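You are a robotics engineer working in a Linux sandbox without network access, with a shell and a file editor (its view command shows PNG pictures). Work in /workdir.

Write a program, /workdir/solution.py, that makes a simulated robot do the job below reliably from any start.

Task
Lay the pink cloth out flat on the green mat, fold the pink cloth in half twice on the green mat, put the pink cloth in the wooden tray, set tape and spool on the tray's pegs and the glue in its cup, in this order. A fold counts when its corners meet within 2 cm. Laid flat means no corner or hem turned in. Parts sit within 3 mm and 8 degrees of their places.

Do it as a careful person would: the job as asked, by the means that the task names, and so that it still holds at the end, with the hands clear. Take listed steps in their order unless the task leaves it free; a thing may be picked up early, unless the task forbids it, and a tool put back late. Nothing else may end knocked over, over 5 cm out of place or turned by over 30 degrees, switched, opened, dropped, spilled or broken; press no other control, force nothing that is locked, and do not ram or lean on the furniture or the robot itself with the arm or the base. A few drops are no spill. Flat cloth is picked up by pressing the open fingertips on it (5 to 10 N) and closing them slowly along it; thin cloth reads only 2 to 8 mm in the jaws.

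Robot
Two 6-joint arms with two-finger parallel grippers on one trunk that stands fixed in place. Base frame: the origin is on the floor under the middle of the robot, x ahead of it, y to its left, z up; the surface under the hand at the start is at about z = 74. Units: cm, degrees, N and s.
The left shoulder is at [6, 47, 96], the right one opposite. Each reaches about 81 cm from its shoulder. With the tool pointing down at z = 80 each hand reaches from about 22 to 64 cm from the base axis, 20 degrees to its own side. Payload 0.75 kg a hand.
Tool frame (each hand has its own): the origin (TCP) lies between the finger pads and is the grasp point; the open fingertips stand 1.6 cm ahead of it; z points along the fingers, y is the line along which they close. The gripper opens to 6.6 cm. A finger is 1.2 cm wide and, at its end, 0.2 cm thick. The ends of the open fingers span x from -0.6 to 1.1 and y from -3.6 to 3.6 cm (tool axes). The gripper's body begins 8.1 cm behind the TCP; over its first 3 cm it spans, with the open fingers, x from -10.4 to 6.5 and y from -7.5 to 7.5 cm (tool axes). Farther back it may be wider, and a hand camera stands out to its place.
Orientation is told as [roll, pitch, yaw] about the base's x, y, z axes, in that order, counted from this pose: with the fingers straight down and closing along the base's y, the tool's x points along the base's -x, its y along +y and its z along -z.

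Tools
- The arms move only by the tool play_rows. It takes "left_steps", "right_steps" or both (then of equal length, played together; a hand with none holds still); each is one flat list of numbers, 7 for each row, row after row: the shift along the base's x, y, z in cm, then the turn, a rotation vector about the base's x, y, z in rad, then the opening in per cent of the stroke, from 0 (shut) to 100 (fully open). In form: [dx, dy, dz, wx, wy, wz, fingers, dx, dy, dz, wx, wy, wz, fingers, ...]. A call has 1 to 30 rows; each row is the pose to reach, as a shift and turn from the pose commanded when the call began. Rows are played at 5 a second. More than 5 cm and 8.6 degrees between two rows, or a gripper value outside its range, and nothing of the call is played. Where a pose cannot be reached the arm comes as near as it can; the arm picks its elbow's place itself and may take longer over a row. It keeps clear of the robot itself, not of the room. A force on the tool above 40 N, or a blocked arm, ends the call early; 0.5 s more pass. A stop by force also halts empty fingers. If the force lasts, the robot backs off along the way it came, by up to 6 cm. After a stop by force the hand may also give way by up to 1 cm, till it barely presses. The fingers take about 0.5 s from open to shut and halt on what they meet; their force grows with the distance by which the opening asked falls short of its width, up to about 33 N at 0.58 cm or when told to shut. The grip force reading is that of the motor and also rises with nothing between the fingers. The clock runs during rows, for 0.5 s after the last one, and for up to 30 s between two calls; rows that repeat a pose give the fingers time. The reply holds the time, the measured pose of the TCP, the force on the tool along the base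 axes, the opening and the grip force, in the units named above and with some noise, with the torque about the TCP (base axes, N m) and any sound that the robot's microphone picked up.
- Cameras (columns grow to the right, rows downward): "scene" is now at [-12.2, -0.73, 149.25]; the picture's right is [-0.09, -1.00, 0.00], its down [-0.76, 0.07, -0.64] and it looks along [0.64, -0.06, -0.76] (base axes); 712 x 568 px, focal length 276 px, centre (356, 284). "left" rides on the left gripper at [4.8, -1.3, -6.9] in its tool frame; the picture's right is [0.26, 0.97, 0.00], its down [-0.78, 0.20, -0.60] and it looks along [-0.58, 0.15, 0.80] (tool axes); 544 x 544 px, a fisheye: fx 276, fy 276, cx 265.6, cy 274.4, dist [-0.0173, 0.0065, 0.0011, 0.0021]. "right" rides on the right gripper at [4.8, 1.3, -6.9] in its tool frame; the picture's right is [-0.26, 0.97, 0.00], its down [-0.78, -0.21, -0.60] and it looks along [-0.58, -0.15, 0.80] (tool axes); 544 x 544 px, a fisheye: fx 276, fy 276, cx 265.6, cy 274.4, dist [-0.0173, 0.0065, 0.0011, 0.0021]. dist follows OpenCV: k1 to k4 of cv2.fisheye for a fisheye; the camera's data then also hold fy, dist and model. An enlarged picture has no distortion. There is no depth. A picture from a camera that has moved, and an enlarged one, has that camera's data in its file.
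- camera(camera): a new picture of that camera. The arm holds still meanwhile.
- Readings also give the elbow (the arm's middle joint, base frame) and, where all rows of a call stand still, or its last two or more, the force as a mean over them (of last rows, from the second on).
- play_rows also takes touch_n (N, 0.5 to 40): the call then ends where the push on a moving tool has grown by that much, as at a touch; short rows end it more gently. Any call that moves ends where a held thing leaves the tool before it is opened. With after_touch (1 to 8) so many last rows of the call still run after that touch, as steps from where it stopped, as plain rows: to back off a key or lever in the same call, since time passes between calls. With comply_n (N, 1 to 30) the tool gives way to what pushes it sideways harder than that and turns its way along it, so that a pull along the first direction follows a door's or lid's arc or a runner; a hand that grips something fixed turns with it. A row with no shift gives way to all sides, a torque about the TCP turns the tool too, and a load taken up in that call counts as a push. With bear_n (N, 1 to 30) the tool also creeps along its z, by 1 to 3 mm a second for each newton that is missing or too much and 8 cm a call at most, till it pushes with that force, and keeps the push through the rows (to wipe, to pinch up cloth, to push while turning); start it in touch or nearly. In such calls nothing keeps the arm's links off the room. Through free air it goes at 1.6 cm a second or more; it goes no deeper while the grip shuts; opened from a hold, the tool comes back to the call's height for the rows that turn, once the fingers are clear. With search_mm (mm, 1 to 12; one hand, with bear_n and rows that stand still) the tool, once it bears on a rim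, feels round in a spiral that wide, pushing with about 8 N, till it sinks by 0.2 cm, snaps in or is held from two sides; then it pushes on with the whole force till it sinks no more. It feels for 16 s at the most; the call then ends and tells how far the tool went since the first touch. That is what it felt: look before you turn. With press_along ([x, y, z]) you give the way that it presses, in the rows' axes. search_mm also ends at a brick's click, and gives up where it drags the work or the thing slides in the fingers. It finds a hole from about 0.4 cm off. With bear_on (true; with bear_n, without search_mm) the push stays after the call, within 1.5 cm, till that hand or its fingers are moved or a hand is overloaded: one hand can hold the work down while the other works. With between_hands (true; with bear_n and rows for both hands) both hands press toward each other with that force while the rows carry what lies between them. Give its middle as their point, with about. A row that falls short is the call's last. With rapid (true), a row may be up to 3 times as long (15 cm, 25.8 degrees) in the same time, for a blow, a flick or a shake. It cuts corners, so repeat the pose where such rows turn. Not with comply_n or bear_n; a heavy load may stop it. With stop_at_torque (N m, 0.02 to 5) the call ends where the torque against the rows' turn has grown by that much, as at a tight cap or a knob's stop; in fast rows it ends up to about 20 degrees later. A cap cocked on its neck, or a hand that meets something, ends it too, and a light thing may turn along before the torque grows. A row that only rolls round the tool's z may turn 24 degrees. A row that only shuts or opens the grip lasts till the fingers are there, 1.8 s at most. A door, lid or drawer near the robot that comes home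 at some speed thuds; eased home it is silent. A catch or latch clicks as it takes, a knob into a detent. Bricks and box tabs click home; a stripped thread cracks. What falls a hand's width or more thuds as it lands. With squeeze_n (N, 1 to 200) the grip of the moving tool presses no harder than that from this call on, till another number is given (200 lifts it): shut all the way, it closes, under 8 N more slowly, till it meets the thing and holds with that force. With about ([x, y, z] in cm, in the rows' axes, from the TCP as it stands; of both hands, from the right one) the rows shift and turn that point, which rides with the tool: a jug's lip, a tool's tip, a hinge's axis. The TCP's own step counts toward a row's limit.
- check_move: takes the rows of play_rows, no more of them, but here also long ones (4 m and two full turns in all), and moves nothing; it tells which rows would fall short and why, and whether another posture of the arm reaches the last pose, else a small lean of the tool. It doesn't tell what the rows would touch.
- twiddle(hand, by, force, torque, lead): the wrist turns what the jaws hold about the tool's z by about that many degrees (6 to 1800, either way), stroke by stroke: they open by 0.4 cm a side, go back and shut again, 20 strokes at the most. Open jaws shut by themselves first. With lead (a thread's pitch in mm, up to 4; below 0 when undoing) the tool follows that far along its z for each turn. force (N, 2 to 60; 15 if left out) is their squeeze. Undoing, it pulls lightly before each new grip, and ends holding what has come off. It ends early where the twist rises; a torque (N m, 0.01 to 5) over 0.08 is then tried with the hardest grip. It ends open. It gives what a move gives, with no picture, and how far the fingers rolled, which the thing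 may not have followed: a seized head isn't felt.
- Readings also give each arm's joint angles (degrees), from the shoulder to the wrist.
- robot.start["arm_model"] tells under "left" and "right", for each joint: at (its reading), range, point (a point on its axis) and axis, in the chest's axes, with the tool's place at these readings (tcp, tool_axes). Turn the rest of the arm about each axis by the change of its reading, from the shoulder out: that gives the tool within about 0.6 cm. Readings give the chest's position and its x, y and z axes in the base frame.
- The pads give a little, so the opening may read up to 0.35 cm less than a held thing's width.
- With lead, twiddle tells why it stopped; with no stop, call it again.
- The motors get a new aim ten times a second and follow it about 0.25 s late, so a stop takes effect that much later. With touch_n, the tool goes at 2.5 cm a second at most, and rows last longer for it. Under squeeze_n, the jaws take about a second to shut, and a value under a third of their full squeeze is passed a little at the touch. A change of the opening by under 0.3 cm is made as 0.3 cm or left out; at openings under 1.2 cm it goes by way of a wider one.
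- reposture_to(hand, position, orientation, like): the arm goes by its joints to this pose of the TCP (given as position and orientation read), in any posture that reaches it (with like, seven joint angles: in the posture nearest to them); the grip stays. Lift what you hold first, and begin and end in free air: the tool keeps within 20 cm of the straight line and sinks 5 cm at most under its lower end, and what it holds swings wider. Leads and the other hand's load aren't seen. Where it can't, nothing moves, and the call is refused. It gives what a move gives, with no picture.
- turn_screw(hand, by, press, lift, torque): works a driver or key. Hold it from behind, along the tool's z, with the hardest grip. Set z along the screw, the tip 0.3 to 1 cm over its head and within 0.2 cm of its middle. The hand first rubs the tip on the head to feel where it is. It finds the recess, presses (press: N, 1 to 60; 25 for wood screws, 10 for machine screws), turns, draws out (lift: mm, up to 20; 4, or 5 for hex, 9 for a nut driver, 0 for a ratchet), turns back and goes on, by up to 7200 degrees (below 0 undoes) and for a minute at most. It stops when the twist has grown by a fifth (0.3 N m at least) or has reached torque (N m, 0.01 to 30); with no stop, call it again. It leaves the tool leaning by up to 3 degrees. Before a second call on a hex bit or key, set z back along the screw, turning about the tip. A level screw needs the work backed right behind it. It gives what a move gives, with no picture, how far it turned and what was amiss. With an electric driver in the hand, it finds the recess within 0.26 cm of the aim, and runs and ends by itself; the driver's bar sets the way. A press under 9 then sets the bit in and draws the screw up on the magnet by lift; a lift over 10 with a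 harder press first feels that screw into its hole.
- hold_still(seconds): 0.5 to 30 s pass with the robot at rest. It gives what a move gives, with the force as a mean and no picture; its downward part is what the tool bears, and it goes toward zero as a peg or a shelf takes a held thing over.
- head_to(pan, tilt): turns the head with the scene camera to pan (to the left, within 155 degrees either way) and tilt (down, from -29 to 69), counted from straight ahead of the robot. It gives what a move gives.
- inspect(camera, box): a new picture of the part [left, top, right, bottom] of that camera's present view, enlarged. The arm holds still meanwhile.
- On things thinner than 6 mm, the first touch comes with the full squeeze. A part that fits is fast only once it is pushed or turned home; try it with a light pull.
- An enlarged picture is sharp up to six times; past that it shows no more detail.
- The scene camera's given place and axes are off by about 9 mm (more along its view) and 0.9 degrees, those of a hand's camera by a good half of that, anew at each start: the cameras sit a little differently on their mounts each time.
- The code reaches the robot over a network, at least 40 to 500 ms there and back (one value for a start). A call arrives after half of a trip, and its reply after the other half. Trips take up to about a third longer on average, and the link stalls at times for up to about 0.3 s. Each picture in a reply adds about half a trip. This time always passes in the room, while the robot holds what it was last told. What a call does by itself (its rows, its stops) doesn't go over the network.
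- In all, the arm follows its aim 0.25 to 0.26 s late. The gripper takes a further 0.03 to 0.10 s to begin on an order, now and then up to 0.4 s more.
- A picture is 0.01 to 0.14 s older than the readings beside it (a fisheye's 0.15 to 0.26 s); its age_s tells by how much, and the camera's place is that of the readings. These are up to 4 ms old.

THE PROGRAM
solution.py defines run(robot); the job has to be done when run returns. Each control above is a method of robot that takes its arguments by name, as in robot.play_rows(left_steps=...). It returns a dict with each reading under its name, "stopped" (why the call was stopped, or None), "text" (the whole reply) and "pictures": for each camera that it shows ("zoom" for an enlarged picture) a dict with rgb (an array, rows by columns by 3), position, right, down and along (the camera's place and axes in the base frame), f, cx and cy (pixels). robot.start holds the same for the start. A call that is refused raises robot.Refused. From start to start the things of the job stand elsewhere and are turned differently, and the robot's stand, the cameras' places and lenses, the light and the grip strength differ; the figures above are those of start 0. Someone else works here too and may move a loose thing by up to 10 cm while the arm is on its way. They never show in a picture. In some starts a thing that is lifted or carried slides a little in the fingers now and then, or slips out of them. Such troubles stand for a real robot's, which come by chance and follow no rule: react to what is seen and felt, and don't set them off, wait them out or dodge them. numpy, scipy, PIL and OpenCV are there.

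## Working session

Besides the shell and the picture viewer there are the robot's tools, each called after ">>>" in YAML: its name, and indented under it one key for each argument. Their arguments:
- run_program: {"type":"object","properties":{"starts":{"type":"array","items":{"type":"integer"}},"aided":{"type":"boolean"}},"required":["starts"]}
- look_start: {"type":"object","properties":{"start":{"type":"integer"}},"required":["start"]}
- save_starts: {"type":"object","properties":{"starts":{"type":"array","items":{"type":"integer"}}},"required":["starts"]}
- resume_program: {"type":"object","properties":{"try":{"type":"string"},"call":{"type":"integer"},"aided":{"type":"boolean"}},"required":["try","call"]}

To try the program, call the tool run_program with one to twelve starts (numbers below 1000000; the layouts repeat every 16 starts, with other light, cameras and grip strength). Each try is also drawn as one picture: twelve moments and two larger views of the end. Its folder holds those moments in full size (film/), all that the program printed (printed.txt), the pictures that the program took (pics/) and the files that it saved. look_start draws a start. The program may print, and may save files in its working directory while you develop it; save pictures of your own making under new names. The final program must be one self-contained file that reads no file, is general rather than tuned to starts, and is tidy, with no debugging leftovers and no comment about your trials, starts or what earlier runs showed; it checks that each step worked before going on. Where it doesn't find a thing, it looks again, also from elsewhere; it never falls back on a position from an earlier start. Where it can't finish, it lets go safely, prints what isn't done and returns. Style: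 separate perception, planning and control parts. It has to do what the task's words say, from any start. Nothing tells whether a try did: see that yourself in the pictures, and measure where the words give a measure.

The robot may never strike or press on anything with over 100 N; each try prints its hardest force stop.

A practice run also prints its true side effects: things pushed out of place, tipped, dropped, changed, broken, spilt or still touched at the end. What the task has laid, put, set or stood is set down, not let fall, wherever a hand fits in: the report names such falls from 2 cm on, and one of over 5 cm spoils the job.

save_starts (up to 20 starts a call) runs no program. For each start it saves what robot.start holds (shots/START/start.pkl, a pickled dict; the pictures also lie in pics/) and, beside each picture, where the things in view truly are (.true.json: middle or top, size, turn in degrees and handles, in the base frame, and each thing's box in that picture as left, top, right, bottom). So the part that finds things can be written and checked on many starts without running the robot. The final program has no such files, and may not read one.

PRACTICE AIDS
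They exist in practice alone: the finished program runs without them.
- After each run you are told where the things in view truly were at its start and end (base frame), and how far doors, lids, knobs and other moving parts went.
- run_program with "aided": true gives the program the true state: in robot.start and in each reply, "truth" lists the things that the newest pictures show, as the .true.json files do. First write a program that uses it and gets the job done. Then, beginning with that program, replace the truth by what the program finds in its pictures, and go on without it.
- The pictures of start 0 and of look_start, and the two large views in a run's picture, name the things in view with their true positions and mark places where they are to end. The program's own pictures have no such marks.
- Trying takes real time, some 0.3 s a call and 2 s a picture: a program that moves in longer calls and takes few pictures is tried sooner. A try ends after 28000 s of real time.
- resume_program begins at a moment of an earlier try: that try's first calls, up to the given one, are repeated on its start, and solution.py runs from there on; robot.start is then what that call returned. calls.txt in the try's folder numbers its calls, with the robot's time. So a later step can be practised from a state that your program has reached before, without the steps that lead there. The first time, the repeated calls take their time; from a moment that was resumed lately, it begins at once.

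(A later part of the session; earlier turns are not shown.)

```bash
cd /workdir; wc -l src/*.py; cat src/10_base.py src/20_cloth_vision.py
```

```text
   298 src/10_base.py
   243 src/20_cloth_vision.py
   174 src/30_part_vision.py
   178 src/40_arm.py
   260 src/50_plan.py
    59 src/55_part_plan.py
   312 src/60_control.py
   373 src/70_spread.py
   195 src/75_fold.py
   125 src/90_parts.py
    33 src/95_job.py
  2250 total
"""Spread, fold and stow a cloth, then set tape, spool and glue on the tray's fittings.

Parts: geometry, perception, arm model, planning, control, and the steps of the job.
Units are cm, degrees and N in the base frame; joint angles are in radians.
"""
import copy
import itertools
import math
from typing import NamedTuple

import cv2
import numpy as np
from scipy.optimize import least_squares
from scipy.spatial.transform import Rotation

SIDES = ("left", "right")
OTHER = {"left": "right", "right": "left"}
SIGN = {"left": 1.0, "right": -1.0}
UP = np.array([0.0, 0.0, 1.0])
DOWNWARD = [0, 0, -1]

TABLE_Z = 74.0
MAT_Z = 74.2
MAT_HALF = 23.0                  # the mat's lines are 2 cm apart and end 2 cm inside its edge
CLOTH = 35.0                     # the side of the square cloth
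STROKE = 6.6
TIP_AHEAD = 1.6                  # from the TCP to the fingertips
TIP_CORNER_X = 0.93              # tool x of the fingertip corner that the hand camera sees
TIPS = np.array([0.35, 0.0, TIP_AHEAD])
TOOL_DOWN = np.diag([-1.0, 1.0, -1.0])


class Trouble(Exception):
    """A step did not go as planned and has to be looked at again."""


class Spoilt(Exception):
    """The cloth has lost its shape or place and has to be spread out afresh."""


# ======================================================================== geometry

def norm(v):
    return float(np.linalg.norm(v))


def unit(v):
    return np.asarray(v, float) / max(norm(v), 1e-9)


def wrap(angle, period=360.0):
    return (angle + period / 2) % period - period / 2


def bearing(v):
    return math.degrees(math.atan2(v[1], v[0]))


def toward(angle):
    return np.array([math.cos(math.radians(angle)), math.sin(math.radians(angle))])


def cross2(a, b):
    return a[..., 0] * b[..., 1] - a[..., 1] * b[..., 0]


def at(xy, z):
    return np.array([xy[0], xy[1], z], float)


def turn(axes, angles):
    return Rotation.from_euler(axes, angles, degrees=True).as_matrix()


def turn_by(vector):
    return Rotation.from_rotvec(vector).as_matrix()


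def turn_vector(matrix):
    return Rotation.from_matrix(matrix).as_rotvec()


class Frame(NamedTuple):
    """A place and heading on the table."""
    origin: np.ndarray
    yaw: float

    def to_base(self, local):
        return np.asarray(local, float) @ turn("z", self.yaw)[:2, :2].T + self.origin

    def to_local(self, xy):
        return (np.asarray(xy, float)[..., :2] - self.origin) @ turn("z", self.yaw)[:2, :2]


class View:
    """A picture with its camera's lens and pose."""

    def __init__(self, picture):
        self.rgb = np.ascontiguousarray(picture["rgb"])
        self.p = np.array(picture["position"], float)
        axes = np.array([picture["right"], picture["down"], picture["along"]], float).T
        self.R = Rotation.from_matrix(axes).as_matrix()
        self.f = float(picture["f"])
        self.centre = np.array([picture["cx"], picture["cy"]], float) - 0.5
        fisheye = picture.get("model") == "fisheye"
        self.lens = [*np.asarray(picture["dist"], float)[::-1], 1.0] if fisheye else None

    def posed(self, p, R):
        view = copy.copy(self)
        view.p, view.R = p, R
        return view

    def rays(self, pixels):
        m = (np.asarray(pixels, float) - self.centre) / self.f
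        radius = np.maximum(np.linalg.norm(m, axis=-1, keepdims=True), 1e-9)
        angle = np.arctan(radius)
        if self.lens is not None:
            for _ in range(8):
                angle = radius / np.polyval(self.lens, angle * angle)
        return np.concatenate([m / radius * np.sin(angle), np.cos(angle)], -1) @ self.R.T

    def on_level(self, pixels, z):
        rays = self.rays(pixels)
        return (self.p + rays * ((z - self.p[2]) / np.minimum(rays[..., 2:], -1e-3)))[..., :2]

    def pixels(self, points):
        q = (np.asarray(points, float) - self.p) @ self.R
        if self.lens is None:
            return q[..., :2] / np.maximum(q[..., 2:], 1e-3) * self.f + self.centre
        radius = np.maximum(np.linalg.norm(q[..., :2], axis=-1, keepdims=True), 1e-9)
        angle = np.arctan2(radius, q[..., 2:])
        return q[..., :2] / radius * angle * np.polyval(self.lens, angle * angle) * self.f + self.centre

    def shows(self, points):
        """Which points lie within the picture, and within a fisheye's circle."""
        pixels = self.pixels(points)
        inside = np.all((pixels > 4) & (pixels < np.array(self.rgb.shape[1::-1]) - 5), -1)
        return inside & (self.lens is None or np.linalg.norm(pixels - self.centre, axis=-1) < 1.05 * self.f)

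    def sample(self, image, points):
        uv = self.pixels(points).astype(np.float32)
        return cv2.remap(image, uv[..., 0], uv[..., 1], cv2.INTER_LINEAR)


class TopView:
    """A square of one level, redrawn from above: far is up and left is left."""

    def __init__(self, view, centre, half, z, cell=0.1):
        self.corner, self.cell = np.asarray(centre[:2], float) + half, cell
        steps = np.arange(int(2 * half / cell)) * cell
        x, y = np.meshgrid(self.corner[0] - steps, self.corner[1] - steps, indexing="ij")
        self.points = np.stack([x, y, np.full_like(x, z)], -1)
        self.rgb = view.sample(view.rgb, self.points)

    def to_base(self, pixels):
        return self.corner - np.asarray(pixels, float)[..., ::-1] * self.cell

    def to_pixels(self, xy):
        return ((self.corner - np.asarray(xy, float)[..., :2]) / self.cell)[..., ::-1]


# ======================================================================== perception: mat and fingers

def colour_mask(rgb, hues, saturation, value, blur=1.0):
    """Pixels with a hue (0 to 180, may wrap round) in this range and enough colour and light."""
    h, s, v = cv2.split(cv2.cvtColor(cv2.GaussianBlur(rgb, (0, 0), blur), cv2.COLOR_RGB2HSV))
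    within = (h.astype(int) - hues[0]) % 180 <= (hues[1] - hues[0]) % 180
    return (within & (s >= saturation) & (v >= value)).astype(np.uint8)


def disc(size):
    return cv2.getStructuringElement(cv2.MORPH_ELLIPSE, (size, size))


def largest_contour(mask):
    contours, _ = cv2.findContours(mask, cv2.RETR_EXTERNAL, cv2.CHAIN_APPROX_NONE)
    return max(contours, key=cv2.contourArea) if contours else None


def mat_mask(rgb):
    return cv2.morphologyEx(colour_mask(rgb, (66, 95), 45, 35, 1.5), cv2.MORPH_CLOSE, disc(5))


def line_points(rgb):
    """Points on the mat's bright lines, with the lines' directions, in pixels."""
    light = np.log(cv2.GaussianBlur(rgb[..., :2].astype(np.float32).sum(2), (0, 0), 1.3) + 8)
    gx, gy = (cv2.Sobel(light, cv2.CV_32F, *order) / 8 for order in ((1, 0), (0, 1)))
    xx, xy, yy = (cv2.Sobel(light, cv2.CV_32F, *order) / 4 for order in ((2, 0), (1, 1), (0, 2)))
    spread = np.hypot((xx - yy) / 2, xy)
    across, along = (xx + yy) / 2 - spread, (xx + yy) / 2 + spread
    angle = 0.5 * np.arctan2(-2 * xy, yy - xx)
    offset = -(gx * np.cos(angle) + gy * np.sin(angle)) / np.minimum(across, -1e-6)
    crest = (across < -0.008) & (np.abs(along) < -0.25 * across) & (np.abs(offset) < 0.55)
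    v, u = np.nonzero(crest & (cv2.erode(mat_mask(rgb), disc(11)) > 0))
    keep = slice(None, None, max(1, len(u) // 2000))
    v, u = v[keep], u[keep]
    normal = np.c_[np.cos(angle[v, u]), np.sin(angle[v, u])]
    return np.c_[u, v] + normal * offset[v, u][:, None], normal[:, ::-1] * [1, -1]


def fit_grid(view, yaw, rough):
    """Camera pose from the mat's lines.

    Returns the camera's axes in the mat's frame, its place over the mat's middle modulo the
    2 cm pitch, and its height; None if too few lines fit. With rough, the given axes may be
    several degrees off.
    """
    pixels, tangents = line_points(view.rgb)
    to_mat = turn("z", -yaw)
    rays = view.rays(pixels) @ to_mat.T
    planes = np.cross(rays, view.rays(pixels + tangents) @ to_mat.T)
    steep = rays[:, 2] < -0.4
    rays, planes = rays[steep], planes[steep] / np.linalg.norm(planes[steep], axis=1, keepdims=True)
    if len(rays) < 150:
        return None

    def slant(w):
        turned = planes @ turn_by(w).T
        return turned[:, :2][np.arange(len(turned)), np.abs(turned[:, :2]).argmin(1)]

    w = np.zeros(3)
    for scale in (0.1, 0.03) if rough else ():
        w = least_squares(lambda w: np.r_[slant(w), 0.3 * w], w, loss="cauchy", f_scale=scale).x
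    straight = np.abs(slant(w)) < 0.12
    axis = np.abs((planes @ turn_by(w).T)[straight, :2]).argmax(1)
    rays = rays[straight]
    if min(axis.sum(), (1 - axis).sum()) < 50:
        return None
    weight = rays[:, 2] ** 2

    def slopes(w):
        turned = rays @ turn_by(w).T
        return turned[np.arange(len(rays)), axis] / -turned[:, 2]

    def misses(x):
        return wrap(x[5] * slopes(x[:3]) + x[3:5][axis] + 1.0, 2.0) * weight

    height = view.p[2] - MAT_Z
    heights = height + np.arange(-1.0, 1.0, 0.015) * (2.5 + 0.03 * height)
    waves = np.exp(1j * np.pi * heights[:, None] * slopes(w)) * weight
    sums = np.stack([waves[:, axis == k].sum(1) for k in (0, 1)], 1)
    best = np.abs(sums).sum(1).argmax()
    x = np.r_[w, 1.0 - np.angle(sums[best]) / np.pi, heights[best]]
    for scale in (0.2, 0.05):
        x = least_squares(misses, x, loss="cauchy", f_scale=scale).x
    if np.mean(np.abs(misses(x)) / weight < 0.15) < 0.8:
        return None
    return turn_by(x[:3]) @ to_mat @ view.R, x[3:5], x[5]


def find_mat(view):
    """The mat's frame, from its far and side edges: the robot may hide the near one."""
    top = TopView(view, (50.0, 0.0), 60.0, MAT_Z, 0.15)
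    contour = largest_contour(cv2.morphologyEx(mat_mask(top.rgb), cv2.MORPH_OPEN, disc(15)))
    if contour is None or cv2.contourArea(contour) * top.cell ** 2 < 1.5 * MAT_HALF ** 2:
        return None
    edge = top.to_base(contour[:, 0]).astype(np.float32)
    box = cv2.boxPoints(cv2.minAreaRect(edge))
    axes = Frame(np.zeros(2), wrap(bearing(box[1] - box[0]), 90.0))
    local = axes.to_local(edge)
    middle = [local[:, 0].max() - MAT_HALF, (local[:, 1].max() + local[:, 1].min()) / 2]
    return Frame(axes.to_base(middle), axes.yaw)


def locate_on_mat(view, mat):
    """The view with the camera pose that the mat's lines and edges give, or None."""
    fit = fit_grid(view, mat.yaw, rough=True)
    if fit is None:
        return None
    R, phase, height = fit
    guess = mat.to_local(view.p)
    guess = guess + wrap(phase - guess, 2.0)
    pixels = np.mgrid[4:view.rgb.shape[1]:4, 4:view.rgb.shape[0]:4].reshape(2, -1).T
    green = mat_mask(view.rgb)[pixels[:, 1], pixels[:, 0]] > 0
    lit = green | (view.rgb[pixels[:, 1], pixels[:, 0]].max(1) > 45)
    ground = view.posed(at(guess, height), R).on_level(pixels[lit], 0.0)
    shifts = np.array(list(itertools.product((-4.0, -2.0, 0.0, 2.0, 4.0), repeat=2)))
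    wrong = [np.sum((np.abs(ground + s).max(1) < MAT_HALF) != green[lit]) + 3 * s @ s for s in shifts]
    place = mat.to_base(guess + shifts[np.argmin(wrong)])
    return view.posed(at(place, MAT_Z + height), turn("z", mat.yaw) @ R)


def find_fingertips(view):
    """Pixels of the two open fingertips' corners; the view is posed in the tool frame."""
    light = np.log(cv2.GaussianBlur(view.rgb[..., 1], (0, 0), 0.8).astype(np.float32) + 12)
    light = np.clip((light - 2.4) * 80, 0, 255).astype(np.uint8)
    tips = []
    for sign in (-1, 1):
        corner = np.array([TIP_CORNER_X, sign * STROKE / 2, TIP_AHEAD])
        start = view.pixels(corner).round().astype(int) - 55
        window = light[start[1]:start[1] + 110, start[0]:start[0] + 110]
        _, dark = cv2.threshold(window, 0, 1, cv2.THRESH_BINARY_INV + cv2.THRESH_OTSU)
        edge = largest_contour(dark)[:, 0] + start
        outward = unit(view.pixels(corner + [0.1, -0.05 * sign, 0.05]) - view.pixels(corner))
        reach = edge @ outward
        tips.append(edge[reach > reach.max() - 1.0].mean(0) + 1.5 * outward)
    return np.array(tips)


# ======================================================================== perception: cloth

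CLOTH_Z = MAT_Z + 0.3


class Corner(NamedTuple):
    xy: np.ndarray
    inward: np.ndarray
    angle: float
    cut: float = 0.0             # how far beyond the outline it lies, where its tip is turned under


def cloth_mask(rgb):
    return cv2.morphologyEx(colour_mask(rgb, (156, 3), 45, 70), cv2.MORPH_OPEN, disc(3))


def wrinkle_map(top):
    """From 0 where the cloth's shade is even to 1 at wrinkles and at the edges of layers; NaN off the cloth."""
    inside = cv2.erode(cloth_mask(top.rgb), disc(7)).astype(np.float32)
    shade = np.log(top.rgb[..., 1:].mean(2, dtype=np.float32) + 10.0)
    shade = cv2.GaussianBlur(shade * inside, (0, 0), 2.0) / np.maximum(cv2.GaussianBlur(inside, (0, 0), 2.0), 1e-3)
    return np.where(inside > 0, np.clip((np.hypot(*np.gradient(shade, top.cell)) - 0.05) / 0.12, 0.0, 1.0), np.nan)


class Outline:
    """The cloth's silhouette on the table, as evenly spaced points, counter-clockwise."""
    PITCH = 0.2

    def __init__(self, points, top):
        self.top, self.wrinkles = top, None
        if cv2.contourArea(points.astype(np.float32), oriented=True) < 0:
            points = points[::-1]
        loop = np.vstack([points, points[:1]])
        run = np.r_[0.0, np.cumsum(np.linalg.norm(np.diff(loop, axis=0), axis=1))]
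        steps = np.arange(0.0, run[-1], self.PITCH)
        self.points = np.c_[np.interp(steps, run, loop[:, 0]), np.interp(steps, run, loop[:, 1])]
        self.area = cv2.contourArea(self.points.astype(np.float32))
        self.middle = cv2.minAreaRect(self.points.astype(np.float32))[0] * np.ones(2)

    def depth(self, xy):
        """How far inside the outline a point lies; below zero outside."""
        return cv2.pointPolygonTest(self.points.astype(np.float32), (float(xy[0]), float(xy[1])), True)

    def roughness(self, points, margin):
        """The share of wrinkled cloth between these points and within a margin round them."""
        if self.wrinkles is None:
            self.wrinkles = wrinkle_map(self.top)
        ring = np.array([margin * toward(angle) for angle in range(0, 360, 45)])
        hull = cv2.convexHull(self.top.to_pixels(np.vstack([point + ring for point in points])).astype(np.int32))
        values = self.wrinkles[cv2.fillConvexPoly(np.zeros(self.wrinkles.shape, np.uint8), hull, 1) > 0]
        return float(np.nanmean(values)) if np.isfinite(values).any() else 1.0

    def legs(self, length):
        k = int(length / self.PITCH)
        return np.roll(self.points, -k, 0) - self.points, np.roll(self.points, k, 0) - self.points

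    def angles(self, length):
        ahead, behind = self.legs(length)
        return np.degrees(np.arctan2(cross2(ahead, behind), (ahead * behind).sum(1))) % 360.0

    def corner_at(self, index):
        ahead = self.legs(3.5)[0][index]
        angle = self.angles(3.5)[index]
        return Corner(self.points[index], toward(bearing(ahead) + angle / 2), angle)

    def corners(self, widest=135.0):
        angles = (self.angles(1.2) + self.angles(2.6)) / 2
        least = np.min([np.roll(angles, k) for k in range(-10, 11)], 0)
        return [self.corner_at(i) for i in np.nonzero((angles == least) & (angles < widest))[0]]

    def blunt_corners(self):
        """Corners whose tip is missing; each is put where its two long edges would meet."""
        polygon = cv2.approxPolyDP(cv2.convexHull(self.points.astype(np.float32)), 0.8, True)[:, 0].astype(float)
        edges = [(a, b) for a, b in zip(polygon, np.roll(polygon, -1, 0)) if norm(b - a) > 11.0]
        corners = []
        for (before, end), (start, after) in zip(edges, edges[1:] + edges[:1]):
            ahead, behind = unit(after - start), unit(before - end)
            xy = crossing((start, ahead), (end, behind), end)
            if 1.0 < -self.depth(xy) < 5.5 and cross2(ahead, behind) > 0.85:
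                corners.append(Corner(xy, unit(ahead + behind), math.degrees(math.acos(ahead @ behind)), -self.depth(xy)))
        return corners

    def farthest(self, score):
        """The corner at the point with the highest score."""
        return self.corner_at(int(np.argmax(score(self.points))))

    def overhang(self, xy, back, outward):
        """How far a held corner stands out from the fingertips at this point, backward and outward; None if unseen."""
        behind, beside = ((self.points - xy) @ np.array([back, outward]).T).T
        hem = (behind > 0.0) & (behind < 7.0) & (np.abs(beside + 0.2) < 0.7)
        corner = (behind > 0.0) & (behind < 7.0) & (np.abs(beside) < 4.5)
        return np.array([behind[hem].max(), beside[corner].max()]) if hem.any() else None

    def is_packet(self):
        """Whether it has about the area and the size of the cloth folded twice."""
        radius = cv2.minEnclosingCircle(self.points.astype(np.float32))[1]
        return 0.18 < self.area / CLOTH ** 2 < 0.29 and radius < 0.4 * CLOTH

    def holds(self, other, margin):
        """Whether nearly all of another outline lies within this one, but for a margin."""
        return np.mean([self.depth(point) < -margin for point in other.points[::5]]) < 0.15


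def find_cloth(view, centre, half, z=CLOTH_Z):
    top = TopView(view, centre, half, z)
    contour = largest_contour(cloth_mask(top.rgb))
    if contour is None or cv2.contourArea(contour) * top.cell ** 2 < 40.0:
        return None
    return Outline(top.to_base(cv2.approxPolyDP(contour, 1.0, True)[:, 0]), top)


class Hem(NamedTuple):
    """Two corners that look like the ends of one hem; the cloth lies to the left of the way between them."""
    first: Corner
    second: Corner
    doubt: float


def find_hems(outline):
    hems = []
    for first, second in itertools.permutations(outline.corners() + outline.blunt_corners(), 2):
        chord = second.xy - first.xy
        outside = cross2(outline.points - first.xy, unit(chord)).max()
        slants = (wrap(bearing(first.inward) - bearing(chord) - 45.0),
                  wrap(bearing(second.inward) - bearing(chord) - 135.0))
        inside = -outline.depth(first.xy + chord / 2)
        if CLOTH - 11.0 < norm(chord) < CLOTH + 2.5 and max(outside, inside) < 4.5 and max(np.abs(slants)) < 45.0:
            doubt = (abs(norm(chord) - CLOTH) + outside + max(inside, 0.0) + sum(np.abs(slants)) / 15.0
                     + sum(abs(corner.angle - 90.0) / 15.0 + 0.8 * corner.cut for corner in (first, second)))
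            hems.append(Hem(first, second, doubt))
    return sorted(hems, key=lambda hem: hem.doubt)


def hem_line(hem):
    """A point on a hem near its start, and the hem's direction; the corners themselves may be curled."""
    n = len(hem)
    if n < 40:
        return None
    return np.median(hem[12:min(45, n // 2)], 0), unit(hem[-n // 4:-n // 10].mean(0) - hem[n // 10:n // 4].mean(0))


def crossing(first, second, default):
    if first is None or second is None or abs(cross2(first[1], second[1])) < 0.5:
        return default
    return first[0] + first[1] * cross2(second[0] - first[0], second[1]) / cross2(first[1], second[1])


class Sheet:
    """An outline taken as a rectangle: its corners are far left, near left, near right and far right."""
    DIAGONALS = np.array([[1, 1], [-1, 1], [-1, -1], [1, -1]])

    def __init__(self, outline, frame):
        self.outline = outline
        local = frame.to_local(outline.points)
        ends = np.array([np.argmax(local @ way) for way in self.DIAGONALS])
        hems = np.split(np.roll(outline.points, -ends[0], 0), (ends[1:] - ends[0]) % len(local))
        self.corners = np.array([crossing(hem_line(hems[k - 1][::-1]), hem_line(hems[k]), outline.points[ends[k]])
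                                 for k in range(4)])
        chords = np.roll(self.corners, -1, 0) - self.corners
        self.middles = self.corners + chords / 2                  # left, near, right, far
        self.inwards = np.array([toward(bearing(chord) + 90.0) for chord in chords])
        self.sides = np.linalg.norm(chords, axis=1)
        self.diagonals = np.linalg.norm(self.corners[:2] - self.corners[2:], axis=1)
        self.chamfers = np.array([-outline.depth(corner) for corner in self.corners])
        self.dents = np.array([((hem[15:-15] - middle) @ inward).max(initial=0.0)
                               for hem, middle, inward in zip(hems, self.middles, self.inwards)])
        self.extent = np.abs(local).max()
        self.cover = outline.area / CLOTH ** 2

    def flaw_as_open(self):
        """The worst departure from an open, flat cloth; up to 1 is good."""
        return max((1.0 - self.cover) / 0.05, (CLOTH - self.sides.min()) / 1.3, self.dents.max() / 1.3,
                   (CLOTH * math.sqrt(2) - self.diagonals.min()) / 1.8, self.chamfers.max() / 1.4)

    def flaw_as_folded(self, folds):
        """The worst departure from a cloth folded this often; a layer that misses its mate makes a side longer."""
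        long = (self.sides > self.sides.mean()) & (folds == 1)
        excess = self.sides - np.where(long, CLOTH + 0.1, CLOTH / 2 - 0.4)
        return max(excess.max() / 1.0, -excess.min() / 1.8, abs(self.diagonals[0] - self.diagonals[1]) / 2.5,
                   self.dents.max() / 1.5, self.chamfers.max() / 1.8, abs(self.cover * 2 ** folds - 1.0) / 0.09)


# ======================================================================== perception: cloth, from a hand

def near_cloth_mask(rgb):
    """The cloth in a hand camera's picture, where it may be washed out to white and tints the dark fingers."""
    red, green, blue = cv2.split(cv2.GaussianBlur(rgb.astype(np.float32), (0, 0), 1.0))
    pink = (red - green > 12.0) & (blue - green > -0.2 * (red - green)) & (red > 60.0)
    bright = np.percentile(red[pink], 75) if pink.any() else 255.0
    mask = (pink & (red > 0.58 * bright)) | ((red > 200.0) & (blue > 210.0) & (green < blue + 8.0))
    return cv2.morphologyEx(mask.astype(np.uint8), cv2.MORPH_OPEN, disc(5))


class Patch:
    """A piece of a plane in a hand camera's picture, to be scanned forward; two-part ways are level."""
    CELL = 0.05

    def __init__(self, view, origin, forward, rows, sideways, columns):
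        self.rows, self.columns = np.arange(*rows, self.CELL), np.arange(*columns, self.CELL)
        points = origin + self.rows[:, None, None] * np.r_[forward, 0.0][:3] + self.columns[:, None] * np.r_[sideways, 0.0][:3]
        self.light = view.sample(cv2.GaussianBlur(view.rgb, (0, 0), 1.0).max(2), points)
        self.cloth = view.sample(near_cloth_mask(view.rgb), points) > 0

    def first(self, mask):
        """For each column, how far forward the mask begins."""
        return self.rows[np.where(mask.any(0), mask.argmax(0), -1)]


def find_mouth(view, edge, inward):
    """The point of the cloth's edge, near this one, that stands off the floor the most, as told by its shadow."""
    along = toward(bearing(inward) + 90.0)
    patch = Patch(view, edge, inward, (-1.0, 3.0), along, (-3.1, 3.1))
    if patch.cloth.mean() > 0.95:
        return edge[:2] - inward
    depths = patch.first(patch.cloth)
    dark = patch.light < 0.55 * np.percentile(patch.light[~patch.cloth], 70)
    shade = (dark & (np.abs(depths - patch.rows[:, None] - 0.5) < 0.5)).sum(0) * patch.CELL
    shade = np.convolve(shade, np.ones(25) / 25, "same") * np.exp(-(patch.columns / 3.5) ** 2)
    aside = np.clip(patch.columns[shade.argmax()], -2.5, 2.5) if shade.max() > 0.1 else 0.0
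    return edge[:2] + aside * along + min(np.percentile(depths[np.abs(patch.columns - aside) < 2.0], 20), 2.2) * inward


class Bite(NamedTuple):
    """How the cloth lies on the lower finger: how far it covers that, and how far it goes on to the corner."""
    cover: float
    tail: float


def find_bite(view, tip, R, nook):
    face = Patch(view, tip, -R[:, 2], (0.1, 4.0), R[:, 0], (-0.3, 0.3))
    beside = Patch(view, tip + 0.2 * UP, -nook.along, (0.5, 9.0), nook.inward, (0.0, 1.0))
    return Bite(float(np.median(face.first(~face.cloth))), float(np.percentile(beside.first(~beside.cloth), 70)))


def find_corner(view, expected, ahead, outward):
    """Where a corner of the lying cloth is, whose edges face these ways; an edge that is not seen is as expected."""
    corner = np.array(expected)
    for way, other, stretch in ((ahead, outward, (1.5, 5.0)), (outward, ahead, (1.0, 3.0))):
        patch = Patch(view, at(expected, CLOTH_Z), -way, (-3.5, 3.5), -other, stretch)
        short = np.median(patch.first(patch.cloth))
        corner -= short * way * (abs(short) < 3.0)
    return corner
```

```bash
cd /workdir; cat src/40_arm.py src/50_plan.py
```

```text
# ======================================================================== arm model

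class Place(NamedTuple):
    """Where a hand is to be: its fingertips, its front's heading, and the fingers' tilt to the front and left."""
    p: np.ndarray
    heading: float
    tilt: float = 0.0
    roll: float = 0.0

    def moved(self, shift):
        return self._replace(p=self.p + shift)

    def at_height(self, z):
        return self._replace(p=at(self.p, z))


class Arm:
    """Kinematics of one arm, and the errors of its readings as learnt from views of the mat."""

    # Joint zeros (6), give under gravity (3), base shift (3), camera shift (3) and turn (3).
    USUAL = np.r_[np.radians([0, 1.0, -1.2, 0, 0, 0, -0.6, 1.9, 0.0]), np.zeros(9)]
    SPREAD = np.r_[np.radians([1.5, 1, 1, 4, 3, 4, 0.3, 0.4, 0.3]), 1.5, 1.5, 0.3, 0.7, 0.7, 0.9,
                   np.radians([0.4, 0.4, 0.4])]
    FRICTION = np.radians([0.22, 0.68, 0.52, 0.3, 0.42, 0.28])
    WRIST_REACH = 58.3
    MOST_SPIN = 145.0

    def __init__(self, side, start):
        model = start["arm_model"][side]
        points = np.array(model["point"], float)
        self.shoulder = np.array(start["chest position"], float) + points[1]
        self.upper, self.fore = norm(points[3] - points[1]), norm(points[5] - points[3])
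        self.hand = norm(np.array(model["tcp"]) - points[5])
        self.side = side
        p, R = self.read_pose(start)
        camera = View(start["pictures"][side])
        self.mount_p, self.mount_R = R.T @ (camera.p - p), R.T @ camera.R
        self.errors = self.USUAL.copy()
        self.sightings, self.tip_rays = [], []

    def read_pose(self, reply):
        return (np.array(reply[self.side + "_position"], float),
                turn("xyz", reply[self.side + "_orientation"]) @ TOOL_DOWN)

    def forward(self, q):
        q = np.asarray(q, float)
        waist, upper, fore = q[..., 0], q[..., 1], q[..., 1] + q[..., 2]
        R = (Rotation.from_euler("ZY", np.stack([waist, fore], -1))
             * Rotation.from_euler("ZYZ", q[..., 3:])).as_matrix()
        out = self.upper * np.sin(upper) + self.fore * np.sin(fore)
        rise = self.upper * np.cos(upper) + self.fore * np.cos(fore)
        wrist = self.shoulder + np.stack([out * np.cos(waist), out * np.sin(waist), rise], -1)
        return wrist + self.hand * R[..., 2], R

    def inverse(self, p, R):
        wrist = p - self.hand * R[:, 2] - self.shoulder
        a, b = self.upper, self.fore
        d = min(norm(wrist), a + b - 0.3)
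        waist = math.atan2(wrist[1], wrist[0])
        upper = math.atan2(norm(wrist[:2]), wrist[2]) - math.acos((a * a + d * d - b * b) / (2 * a * d))
        elbow = math.pi - math.acos((a * a + b * b - d * d) / (2 * a * b))
        forearm = Rotation.from_euler("ZY", [waist, upper + elbow])
        return np.r_[waist, upper, elbow, (forearm.inv() * Rotation.from_matrix(R)).as_euler("ZYZ")]

    def deviation(self, q, errors):
        """True minus read joint angles."""
        fore = q[..., 1] + q[..., 2]
        hand = 8.0 * np.sin(fore + q[..., 4])
        elbow = self.fore * np.sin(fore) + hand
        shoulder = self.upper * np.sin(q[..., 1]) + elbow
        zero = np.zeros_like(hand)
        give = np.stack([zero, errors[6] * shoulder, errors[7] * elbow, zero, errors[8] * hand, zero], -1)
        return errors[:6] + give / 50.0

    def true_pose(self, q, errors=None):
        errors = self.errors if errors is None else errors
        p, R = self.forward(q + self.deviation(q, errors))
        return p + errors[9:12], R

    def camera_pose(self, q, errors):
        p, R = self.true_pose(q, errors)
        return p + R @ (self.mount_p + errors[12:15]), R @ turn_by(errors[15:]) @ self.mount_R

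    def joints_for(self, place):
        """The joint readings at which the hand truly is at this place."""
        R = self.rotation(place)
        q = self.inverse(place.p - R @ TIPS - self.errors[9:12], R)
        return q - self.deviation(q, self.errors)

    def joints_at(self, view):
        R = view.R @ self.mount_R.T
        return self.inverse(view.p - R @ self.mount_p, R)

    def corrected(self, view):
        return view.posed(*self.camera_pose(self.joints_at(view), self.errors))

    def learn_fingertips(self, view):
        in_tool = view.posed(self.mount_p, self.mount_R)
        self.tip_rays.append(in_tool.rays(find_fingertips(in_tool)))

    def learn(self, view, located):
        """Take in one picture whose true camera pose is known, and fit the errors anew."""
        self.sightings.append((self.joints_at(view), located.p, located.R))
        q, places, axes = (np.array(column) for column in zip(*self.sightings))
        tips = np.array([[TIP_CORNER_X, sign * STROKE / 2, TIP_AHEAD] for sign in (-1, 1)])
        rays = np.median(self.tip_rays, 0) if self.tip_rays else np.zeros((2, 3))

        def misfit(x):
            errors = self.USUAL + x * self.SPREAD
            p, R = self.camera_pose(q, errors)
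            tip_miss = np.cross(rays @ turn_by(errors[15:]).T, tips - self.mount_p - errors[12:15])
            return np.r_[(p - places).ravel() / 0.06, turn_vector(R @ axes.transpose(0, 2, 1)).ravel() / 0.002,
                         tip_miss.ravel() / 0.03, x]

        start = (self.errors - self.USUAL) / self.SPREAD
        self.errors = self.USUAL + least_squares(misfit, start, loss="soft_l1", f_scale=3.0).x * self.SPREAD

    def azimuth(self, p):
        return bearing(np.asarray(p[:2]) - self.shoulder[:2])

    def spin(self, p, heading):
        return wrap(heading - self.azimuth(p))

    def track(self, start, end, turning, count):
        """Joint readings along a straight way on which the hand turns by this much against the arm."""
        places = []
        for u in np.linspace(0.0, 1.0, count):
            p = start.p + u * (end.p - start.p)
            heading = self.azimuth(p) + self.spin(start.p, start.heading) + u * turning
            places.append(Place(p, heading, *(start[2:] + u * np.subtract(end[2:], start[2:]))))
        return np.unwrap([self.joints_for(place) for place in places], axis=0)

    def way_round(self, start, end):
        """The turn from one heading to another that keeps the last joint within its range."""
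        short = wrap(self.spin(end.p, end.heading) - self.spin(start.p, start.heading))
        last = self.track(start, end, short, 5)[-1, 5]
        return short if abs(last) <= math.pi else short + math.copysign(360.0, last)

    def allowed(self, place):
        """The place with the nearest heading that the wrist's last joint can take."""
        spin = np.clip(self.spin(place.p, place.heading), -self.MOST_SPIN, self.MOST_SPIN)
        return place._replace(heading=self.azimuth(place.p) + spin)

    def upright(self, place):
        """The place with the fingers turned straight down, and its heading kept as far as the last joint allows."""
        last = math.degrees(self.joints_for(place)[5])
        spin = wrap(self.spin(place.p, place.heading) + last) - last
        return Place(place.p, self.azimuth(place.p) + np.clip(spin, -self.MOST_SPIN, self.MOST_SPIN))

    def overreach(self, p, fingers):
        """How far the wrist would be beyond its reach with the fingers pointing this way."""
        wrist = p - (self.hand + TIP_AHEAD) * fingers - self.errors[9:12]
        return np.linalg.norm(wrist - self.shoulder, axis=-1) - self.WRIST_REACH

    def rotation(self, place):
        """The tool's axes at a place, leaning outward by as much as the reach demands."""
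        R = turn("ZYX", [place.heading, -place.tilt, place.roll]) @ TOOL_DOWN
        if self.overreach(place.p, R[:, 2]) <= 0:
            return R
        axis = at(toward(self.azimuth(place.p) - 90.0), 0.0)
        leans = turn_by(np.radians(np.arange(0.0, 85.0, 0.5))[:, None] * axis) @ R
        beyond = np.maximum(self.overreach(place.p, leans[:, :, 2]), 0.0)
        return leans[beyond.argmin()]

    def can_take(self, *places):
        """Whether the hand can go through these places with its wrist well within reach and range."""
        if self.overreach(places[0].p, turn("ZYX", [places[0].heading, -places[0].tilt, places[0].roll]) @ -UP) > 1.5:
            return False
        twist, bend, spin = np.degrees(np.unwrap([self.joints_for(place)[3:] for place in places], axis=0)).T
        return max(abs(twist)) < 110.0 and 14.0 < min(bend) and max(bend) < 120.0 and max(abs(spin)) < 168.0

    def level_tilt(self, p, heading):
        """The least tilt that reaches p with both fingertips equally high, or None."""
        for tilt in sorted(range(-34, 45, 2), key=abs):
            if self.overreach(p, turn("ZY", [heading, -tilt]) @ -UP) <= -0.2:
                return float(tilt)
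        return None


# ======================================================================== planning: cloth

PINCH_WIDTH = 6.2
ARCH_WIDTH = 2.4                 # the fingers close to this to raise an arch
BLADE_WIDTH = 4.2                # their opening while one of them slips under it
ARCH_BERTH = 5.5                 # from a corner to the arch
ARCH_INSET = 2.2                 # from the edge to the fingertips that raise it
PINCH_BERTH = 8.0                # a pinch that is nearer to a corner may leave it curled
BITE = 2.4                       # from the edge to the fingertips that hold it
LEAST_COVER = 0.7                # a finger that is less covered has only pushed the edge along
TAIL = 2.0                       # from the corner, along the edge, to fingertips that hold it by its faces
LOOSE_TAIL = 3.0                 # the same at the corner of a flap, which may be curled
ASKEW_TAIL = 7.0                 # the same where a diagonal is to be missed, so that the other corners hang apart
LEAN = 45.0


class Nook(NamedTuple):
    """A corner of the cloth and one of its two edges: the way along that edge, and the way inward from it."""
    xy: np.ndarray
    along: np.ndarray
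    inward: np.ndarray

    def point(self, along, depth):
        return self.xy + along * self.along + depth * self.inward


def nook_at(outline, corner, way, distance):
    """The edge that leaves a corner counter-clockwise (1) or clockwise (-1), as it runs at about this distance."""
    edge = np.roll(outline.points, -np.linalg.norm(outline.points - corner.xy, axis=1).argmin(), 0)[::way]
    lengths = np.linalg.norm(edge - corner.xy, axis=1)
    near, far = (edge[np.argmax(lengths > distance + k * PINCH_WIDTH / 2)] for k in (-1, 1))
    along = unit(far - near)
    return Nook(near + along * ((corner.xy - near) @ along), along, toward(bearing(along) + way * 90.0))


def near_nook(sheet, side):
    """The near corner of a rectangle on this hand's side, with its side edge."""
    near, far, edge = (1, 0, 0) if side == "left" else (2, 3, 2)
    return Nook(sheet.corners[near], unit(sheet.corners[far] - sheet.corners[near]), sheet.inwards[edge])


def standing_on(xy, heading, tilt):
    """The place at which the fingertips' lowest edge touches the mat at this point."""
    edge = turn("ZY", [heading, -tilt]) @ TOOL_DOWN @ [0.55 * np.clip(tilt / 6.0, -1.0, 1.0), 0.0, 0.0]
    return Place(at(xy, MAT_Z) - edge, heading, tilt)


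def plan_touch(arm, xy, heading):
    """The most upright place with both fingertips on the mat about this point, or None if it is out of reach."""
    tilt = arm.level_tilt(at(xy, MAT_Z + 3.0), heading)
    if tilt is None or abs(arm.spin(xy, heading)) > Arm.MOST_SPIN:
        return None
    return standing_on(xy, heading, tilt)


class Blade(NamedTuple):
    """A hand that is rolled over to one side, so that its lower finger can slide under the cloth."""
    arm: Arm
    heading: float
    roll: float

    def place(self, xy, height, width):
        """The hand's place with its lower fingertip this high over a point of the mat."""
        place = Place(at(xy, MAT_Z + height), self.heading, 0.0, self.roll)
        R = self.arm.rotation(place)
        return place.moved(R[:, 1] * np.sign(R[2, 1]) * width / 2 + 0.6 * abs(R[2, 0]) * UP)


def blade_toward(arm, way, roll):
    """The blade whose fingers point along this bearing."""
    return Blade(arm, way - math.copysign(90.0, roll), roll)


class Stroke(NamedTuple):
    """The way on which a blade's lower finger crosses the cloth's edge at this point, along a floor at this level."""
    blade: Blade
    edge: np.ndarray
    inward: np.ndarray
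    floor: float

    def crossing_angle(self):
        return wrap(bearing(self.inward) - self.blade.arm.azimuth(self.edge))

    def skim(self):
        """How high the finger is told to be. Pushing straight out from its shoulder, the arm would dig it in."""
        return np.interp(abs(self.crossing_angle()), (40.0, 52.0), (0.27, 0.14))

    def point(self, depth):
        """The way slants so as to run across the arm."""
        slant = math.copysign(np.clip(85.0 - abs(self.crossing_angle()), 0.0, 38.0), self.crossing_angle())
        return self.edge + depth * toward(bearing(self.inward) + slant) / math.cos(math.radians(slant))

    def place(self, depth, height, width):
        return self.blade.place(self.point(depth), self.floor - MAT_Z + height, width)


class Grip(NamedTuple):
    """How a hand takes the cloth: it presses its open fingertips on it at stand, and closes them.

    With no blade that is a pinch. With one it only raises an arch in the edge; the blade then slips
    under the arch and along to the corner, and holds that by its faces, which leaves no crease.
    """
    side: str
    stand: Place
    cost: float = 0.0
    nook: Nook = None
    blade: Blade = None
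    tail: float = TAIL

    def costing(self, more):
        return self._replace(cost=self.cost + more)

    def resembles(self, other):
        return (self.side == other.side and bool(self.blade) == bool(other.blade)
                and norm(self.stand.p - other.stand.p) < 3.5 and self.nook.inward @ other.nook.inward > 0.7)


def cheapest(grips):
    return min(filter(None, grips), key=lambda grip: grip.cost, default=None)


def plan_pinch(room, outline, nook, distance, inset=BITE, swings=(0, 180, 20, -20, 160, -160)):
    """The pinch that closes along a nook's edge, this far from its corner, or None."""
    def fingertips(shift):
        return [nook.point(distance + k * PINCH_WIDTH / 2, shift) for k in (-1, 1)]

    def depth(shift):
        return min(inset, *map(outline.depth, fingertips(shift)))

    arm, shift = room.arm, max(np.arange(1.0, 6.0, 0.1), key=lambda s: depth(s) - 0.1 * s)
    cost = 6.0 * outline.roughness([nook.xy, *fingertips(shift)], 1.0) + 3.0 * max(1.5 - depth(shift), 0.0)
    stands = [plan_touch(arm, nook.point(distance, shift), bearing(nook.inward) + swing) for swing in swings]
    return cheapest(Grip(arm.side, stand, cost + (abs(stand.tilt) + abs(arm.spin(stand.p, stand.heading)) / 4.0
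                                                  + 8.0 * rank) / 40.0, nook)
                    for rank, stand in enumerate(stands) if stand and room.hand_clearance(stand, PINCH_WIDTH) > 0.3)


def plan_bite(room, outline, nook, berth=ARCH_BERTH, tail=TAIL, either_way=False):
    """The grip on a nook's edge by its faces, or None. The hand leans to its own side, unless either way will do."""
    arch = plan_pinch(room, outline, nook, berth, ARCH_INSET, (0, 180, 15, -15, 165, -165))
    if arch is None or outline.depth(nook.point(berth, -3.0)) > -1.5:
        return None
    own = -SIGN[arch.side]
    rolls = [own * LEAN, own * (LEAN - 9.0)] + [-own * LEAN, -own * (LEAN - 9.0), own * (LEAN - 15.0)] * either_way
    for swing, roll in itertools.product((0.0, 15.0, -15.0, 30.0, -30.0), rolls):
        blade = blade_toward(room.arm, bearing(nook.inward) + swing, roll)
        mouth, corner = blade.place(nook.point(berth, -2.0), 0.1, BLADE_WIDTH), blade.place(nook.point(tail, BITE), 0.6, 1.0)
        rising = [corner.moved(9.0 * u * UP)._replace(roll=(1.0 - u) * roll) for u in (0.3, 0.6, 1.0)]
        if (room.arm.can_take(corner, *rising) and room.arm.can_take(mouth)
                and min(room.hand_clearance(place, BLADE_WIDTH) for place in (mouth, corner)) > 0.3):
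            return arch._replace(blade=blade, tail=tail).costing(abs(swing) / 30.0 + (LEAN - abs(roll)) / 20.0)
    return None


def leaning_apart(grip, berth):
    """The grip for a narrow strip, where the hands must lean apart; that makes the fingertips creep inward."""
    return grip._replace(stand=standing_on(grip.nook.point(berth, ARCH_INSET - 0.6), bearing(grip.nook.inward), 33.0))


def corner_grips(room, outline, corner, tail, cost):
    """The best grip by the faces and the best pinch on each edge of a loose corner; a pinch may catch other layers."""
    def bite(way, berth):
        grip = plan_bite(room, outline, nook_at(outline, corner, way, berth), berth, tail, either_way=True)
        return grip and grip.costing(0.2 * (berth - ARCH_BERTH))

    def pinch(way, berth):
        grip = plan_pinch(room, outline, nook_at(outline, corner, way, berth), berth)
        return grip and grip.costing(4.0 + 0.5 * (PINCH_BERTH - berth))

    grips = [cheapest(bite(way, berth) for berth in {max(ARCH_BERTH, tail), ASKEW_TAIL}) for way in (1, -1)]
    grips += [cheapest(pinch(way, berth) for berth in (PINCH_BERTH, PINCH_BERTH - 2.0)) for way in (1, -1)]
    return [grip.costing(cost + max(corner.angle - 95.0, 0.0) / 20.0) for grip in grips if grip]


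def heap_grips(room, outline, preferred):
    """Grips on a heap; smooth flaps that stand out cost least, as do those in the preferred direction."""
    def cost(corner):
        offset = corner.xy - outline.middle
        return max(corner.angle - 70.0, 0.0) / 40.0 - 0.1 * norm(offset) - 0.2 * offset @ preferred

    corners = sorted(outline.corners(150.0), key=cost)[:5] or [outline.farthest(lambda p: -p[:, 0])]
    return [grip for corner in corners for grip in corner_grips(room, outline, corner, LOOSE_TAIL, cost(corner))]


def far_tip(outline, held):
    return outline.farthest(lambda p: np.linalg.norm(p - held, axis=1))


def tip_grips(room, outline, held, tail):
    """Grips on the corners of a trail that lie farthest from where it was held."""
    tip = far_tip(outline, held)
    corners = [tip] + [corner for corner in outline.corners() if norm(corner.xy - tip.xy) > 3.0]
    shortfalls = [norm(tip.xy - held) - norm(corner.xy - held) for corner in corners]
    return [grip for corner, short in zip(corners, shortfalls) if short < 4.0
            for grip in corner_grips(room, outline, corner, tail, 0.6 * short)]


def trailing_grips(room, outline, held, other):
    """Grips on the corners of a cloth laid down from two points; best is a neighbour of the corner still held."""
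    along = unit(other - held)
    deepest = np.abs(cross2(along, outline.points - held)).max()
    grips = []
    for corner in outline.corners(155.0):
        offset = corner.xy - held
        depth, beyond = abs(cross2(along, offset)), max(norm(offset) - CLOTH, 0.0)
        if norm(offset) > 17.0 and depth > 0.6 * deepest:
            cost = 0.2 * (offset @ along) + 0.6 * (deepest - depth) + 1.2 * beyond
            grips += corner_grips(room, outline, corner, ASKEW_TAIL if beyond > 2.0 else LOOSE_TAIL, cost)
    return grips or tip_grips(room, outline, held, LOOSE_TAIL)


def open_ends(outline):
    """The hems that are likely to be whole ends, each with the bearing that it faces.

    The far end is where the hands let go last; unless the cloth is nearly open, its edge is a crease.
    """
    ends = [(wrap(bearing(hem.second.xy - hem.first.xy) - 90.0), hem) for hem in find_hems(outline) if hem.doubt < 11.0]
    return [(facing, hem) for facing, hem in ends if abs(facing) > 60.0 or outline.area > 0.85 * CLOTH ** 2]


def arms_clear(rooms, grips):
    """Whether each of two hands keeps clear of the other one and of its forearm."""
    return all(norm((other.stand.p - u * own.stand.p - (1.0 - u) * rooms[own.side].arm.shoulder)[:2]) > 10.5 + 10.0 * u
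               for own, other in (grips, grips[::-1]) for u in np.linspace(0.5, 1.0, 6))


def end_grips(rooms, outline, misses):
    """A pair of grips on the side hems at one end of the cloth, or None; best is the near end, taken by its faces.

    After a miss the spot changes, and after two the kind of grip or the end.
    """
    options = []
    for facing, hem in open_ends(outline):
        corners = [(hem.first, -1), (hem.second, 1)][::1 if abs(facing) > 60.0 else -1]
        awkward = np.interp(abs(facing), (20.0, 90.0, 160.0), (2.5, 5.0, 0.0))
        bites, pinches = [], []
        for side, (corner, way) in zip(SIDES, corners):
            berth = max(ARCH_BERTH, 1.4 * corner.cut + 3.3) + 1.4 * (misses % 2)
            bites.append(plan_bite(rooms[side], outline, nook_at(outline, corner, way, berth), berth))
            berth = max(PINCH_BERTH, berth)
            pinches.append(plan_pinch(rooms[side], outline, nook_at(outline, corner, way, berth), berth))
        options += [(hem.doubt + awkward + extra + sum(grip.cost for grip in grips), grips)
                    for extra, grips in ((0.0, bites), (6.0, pinches)) if all(grips) and arms_clear(rooms, grips)]
    options.sort(key=lambda option: option[0])
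    return options[misses // 2][1] if misses // 2 < len(options) else None


def room_on_mat(mat, handy, half_size):
    """The middle, nearest to a handy point, for a thing that is to lie well within the mat."""
    room = MAT_HALF - 2.5 - np.asarray(half_size)
    return mat.to_base(np.clip(mat.to_local(handy), -room, room))


def sideways_place(side, p, heading, lean, phase):
    """A hand that leans to its own side, and is turned about its fingers by phase, its top going forward."""
    R = turn("ZYX", [heading, 0.0, -SIGN[side] * lean]) @ TOOL_DOWN @ turn("z", -SIGN[side] * phase)
    heading, pitch, roll = Rotation.from_matrix(R @ TOOL_DOWN).as_euler("ZYX", degrees=True)
    return Place(p, heading, -pitch, roll)
```

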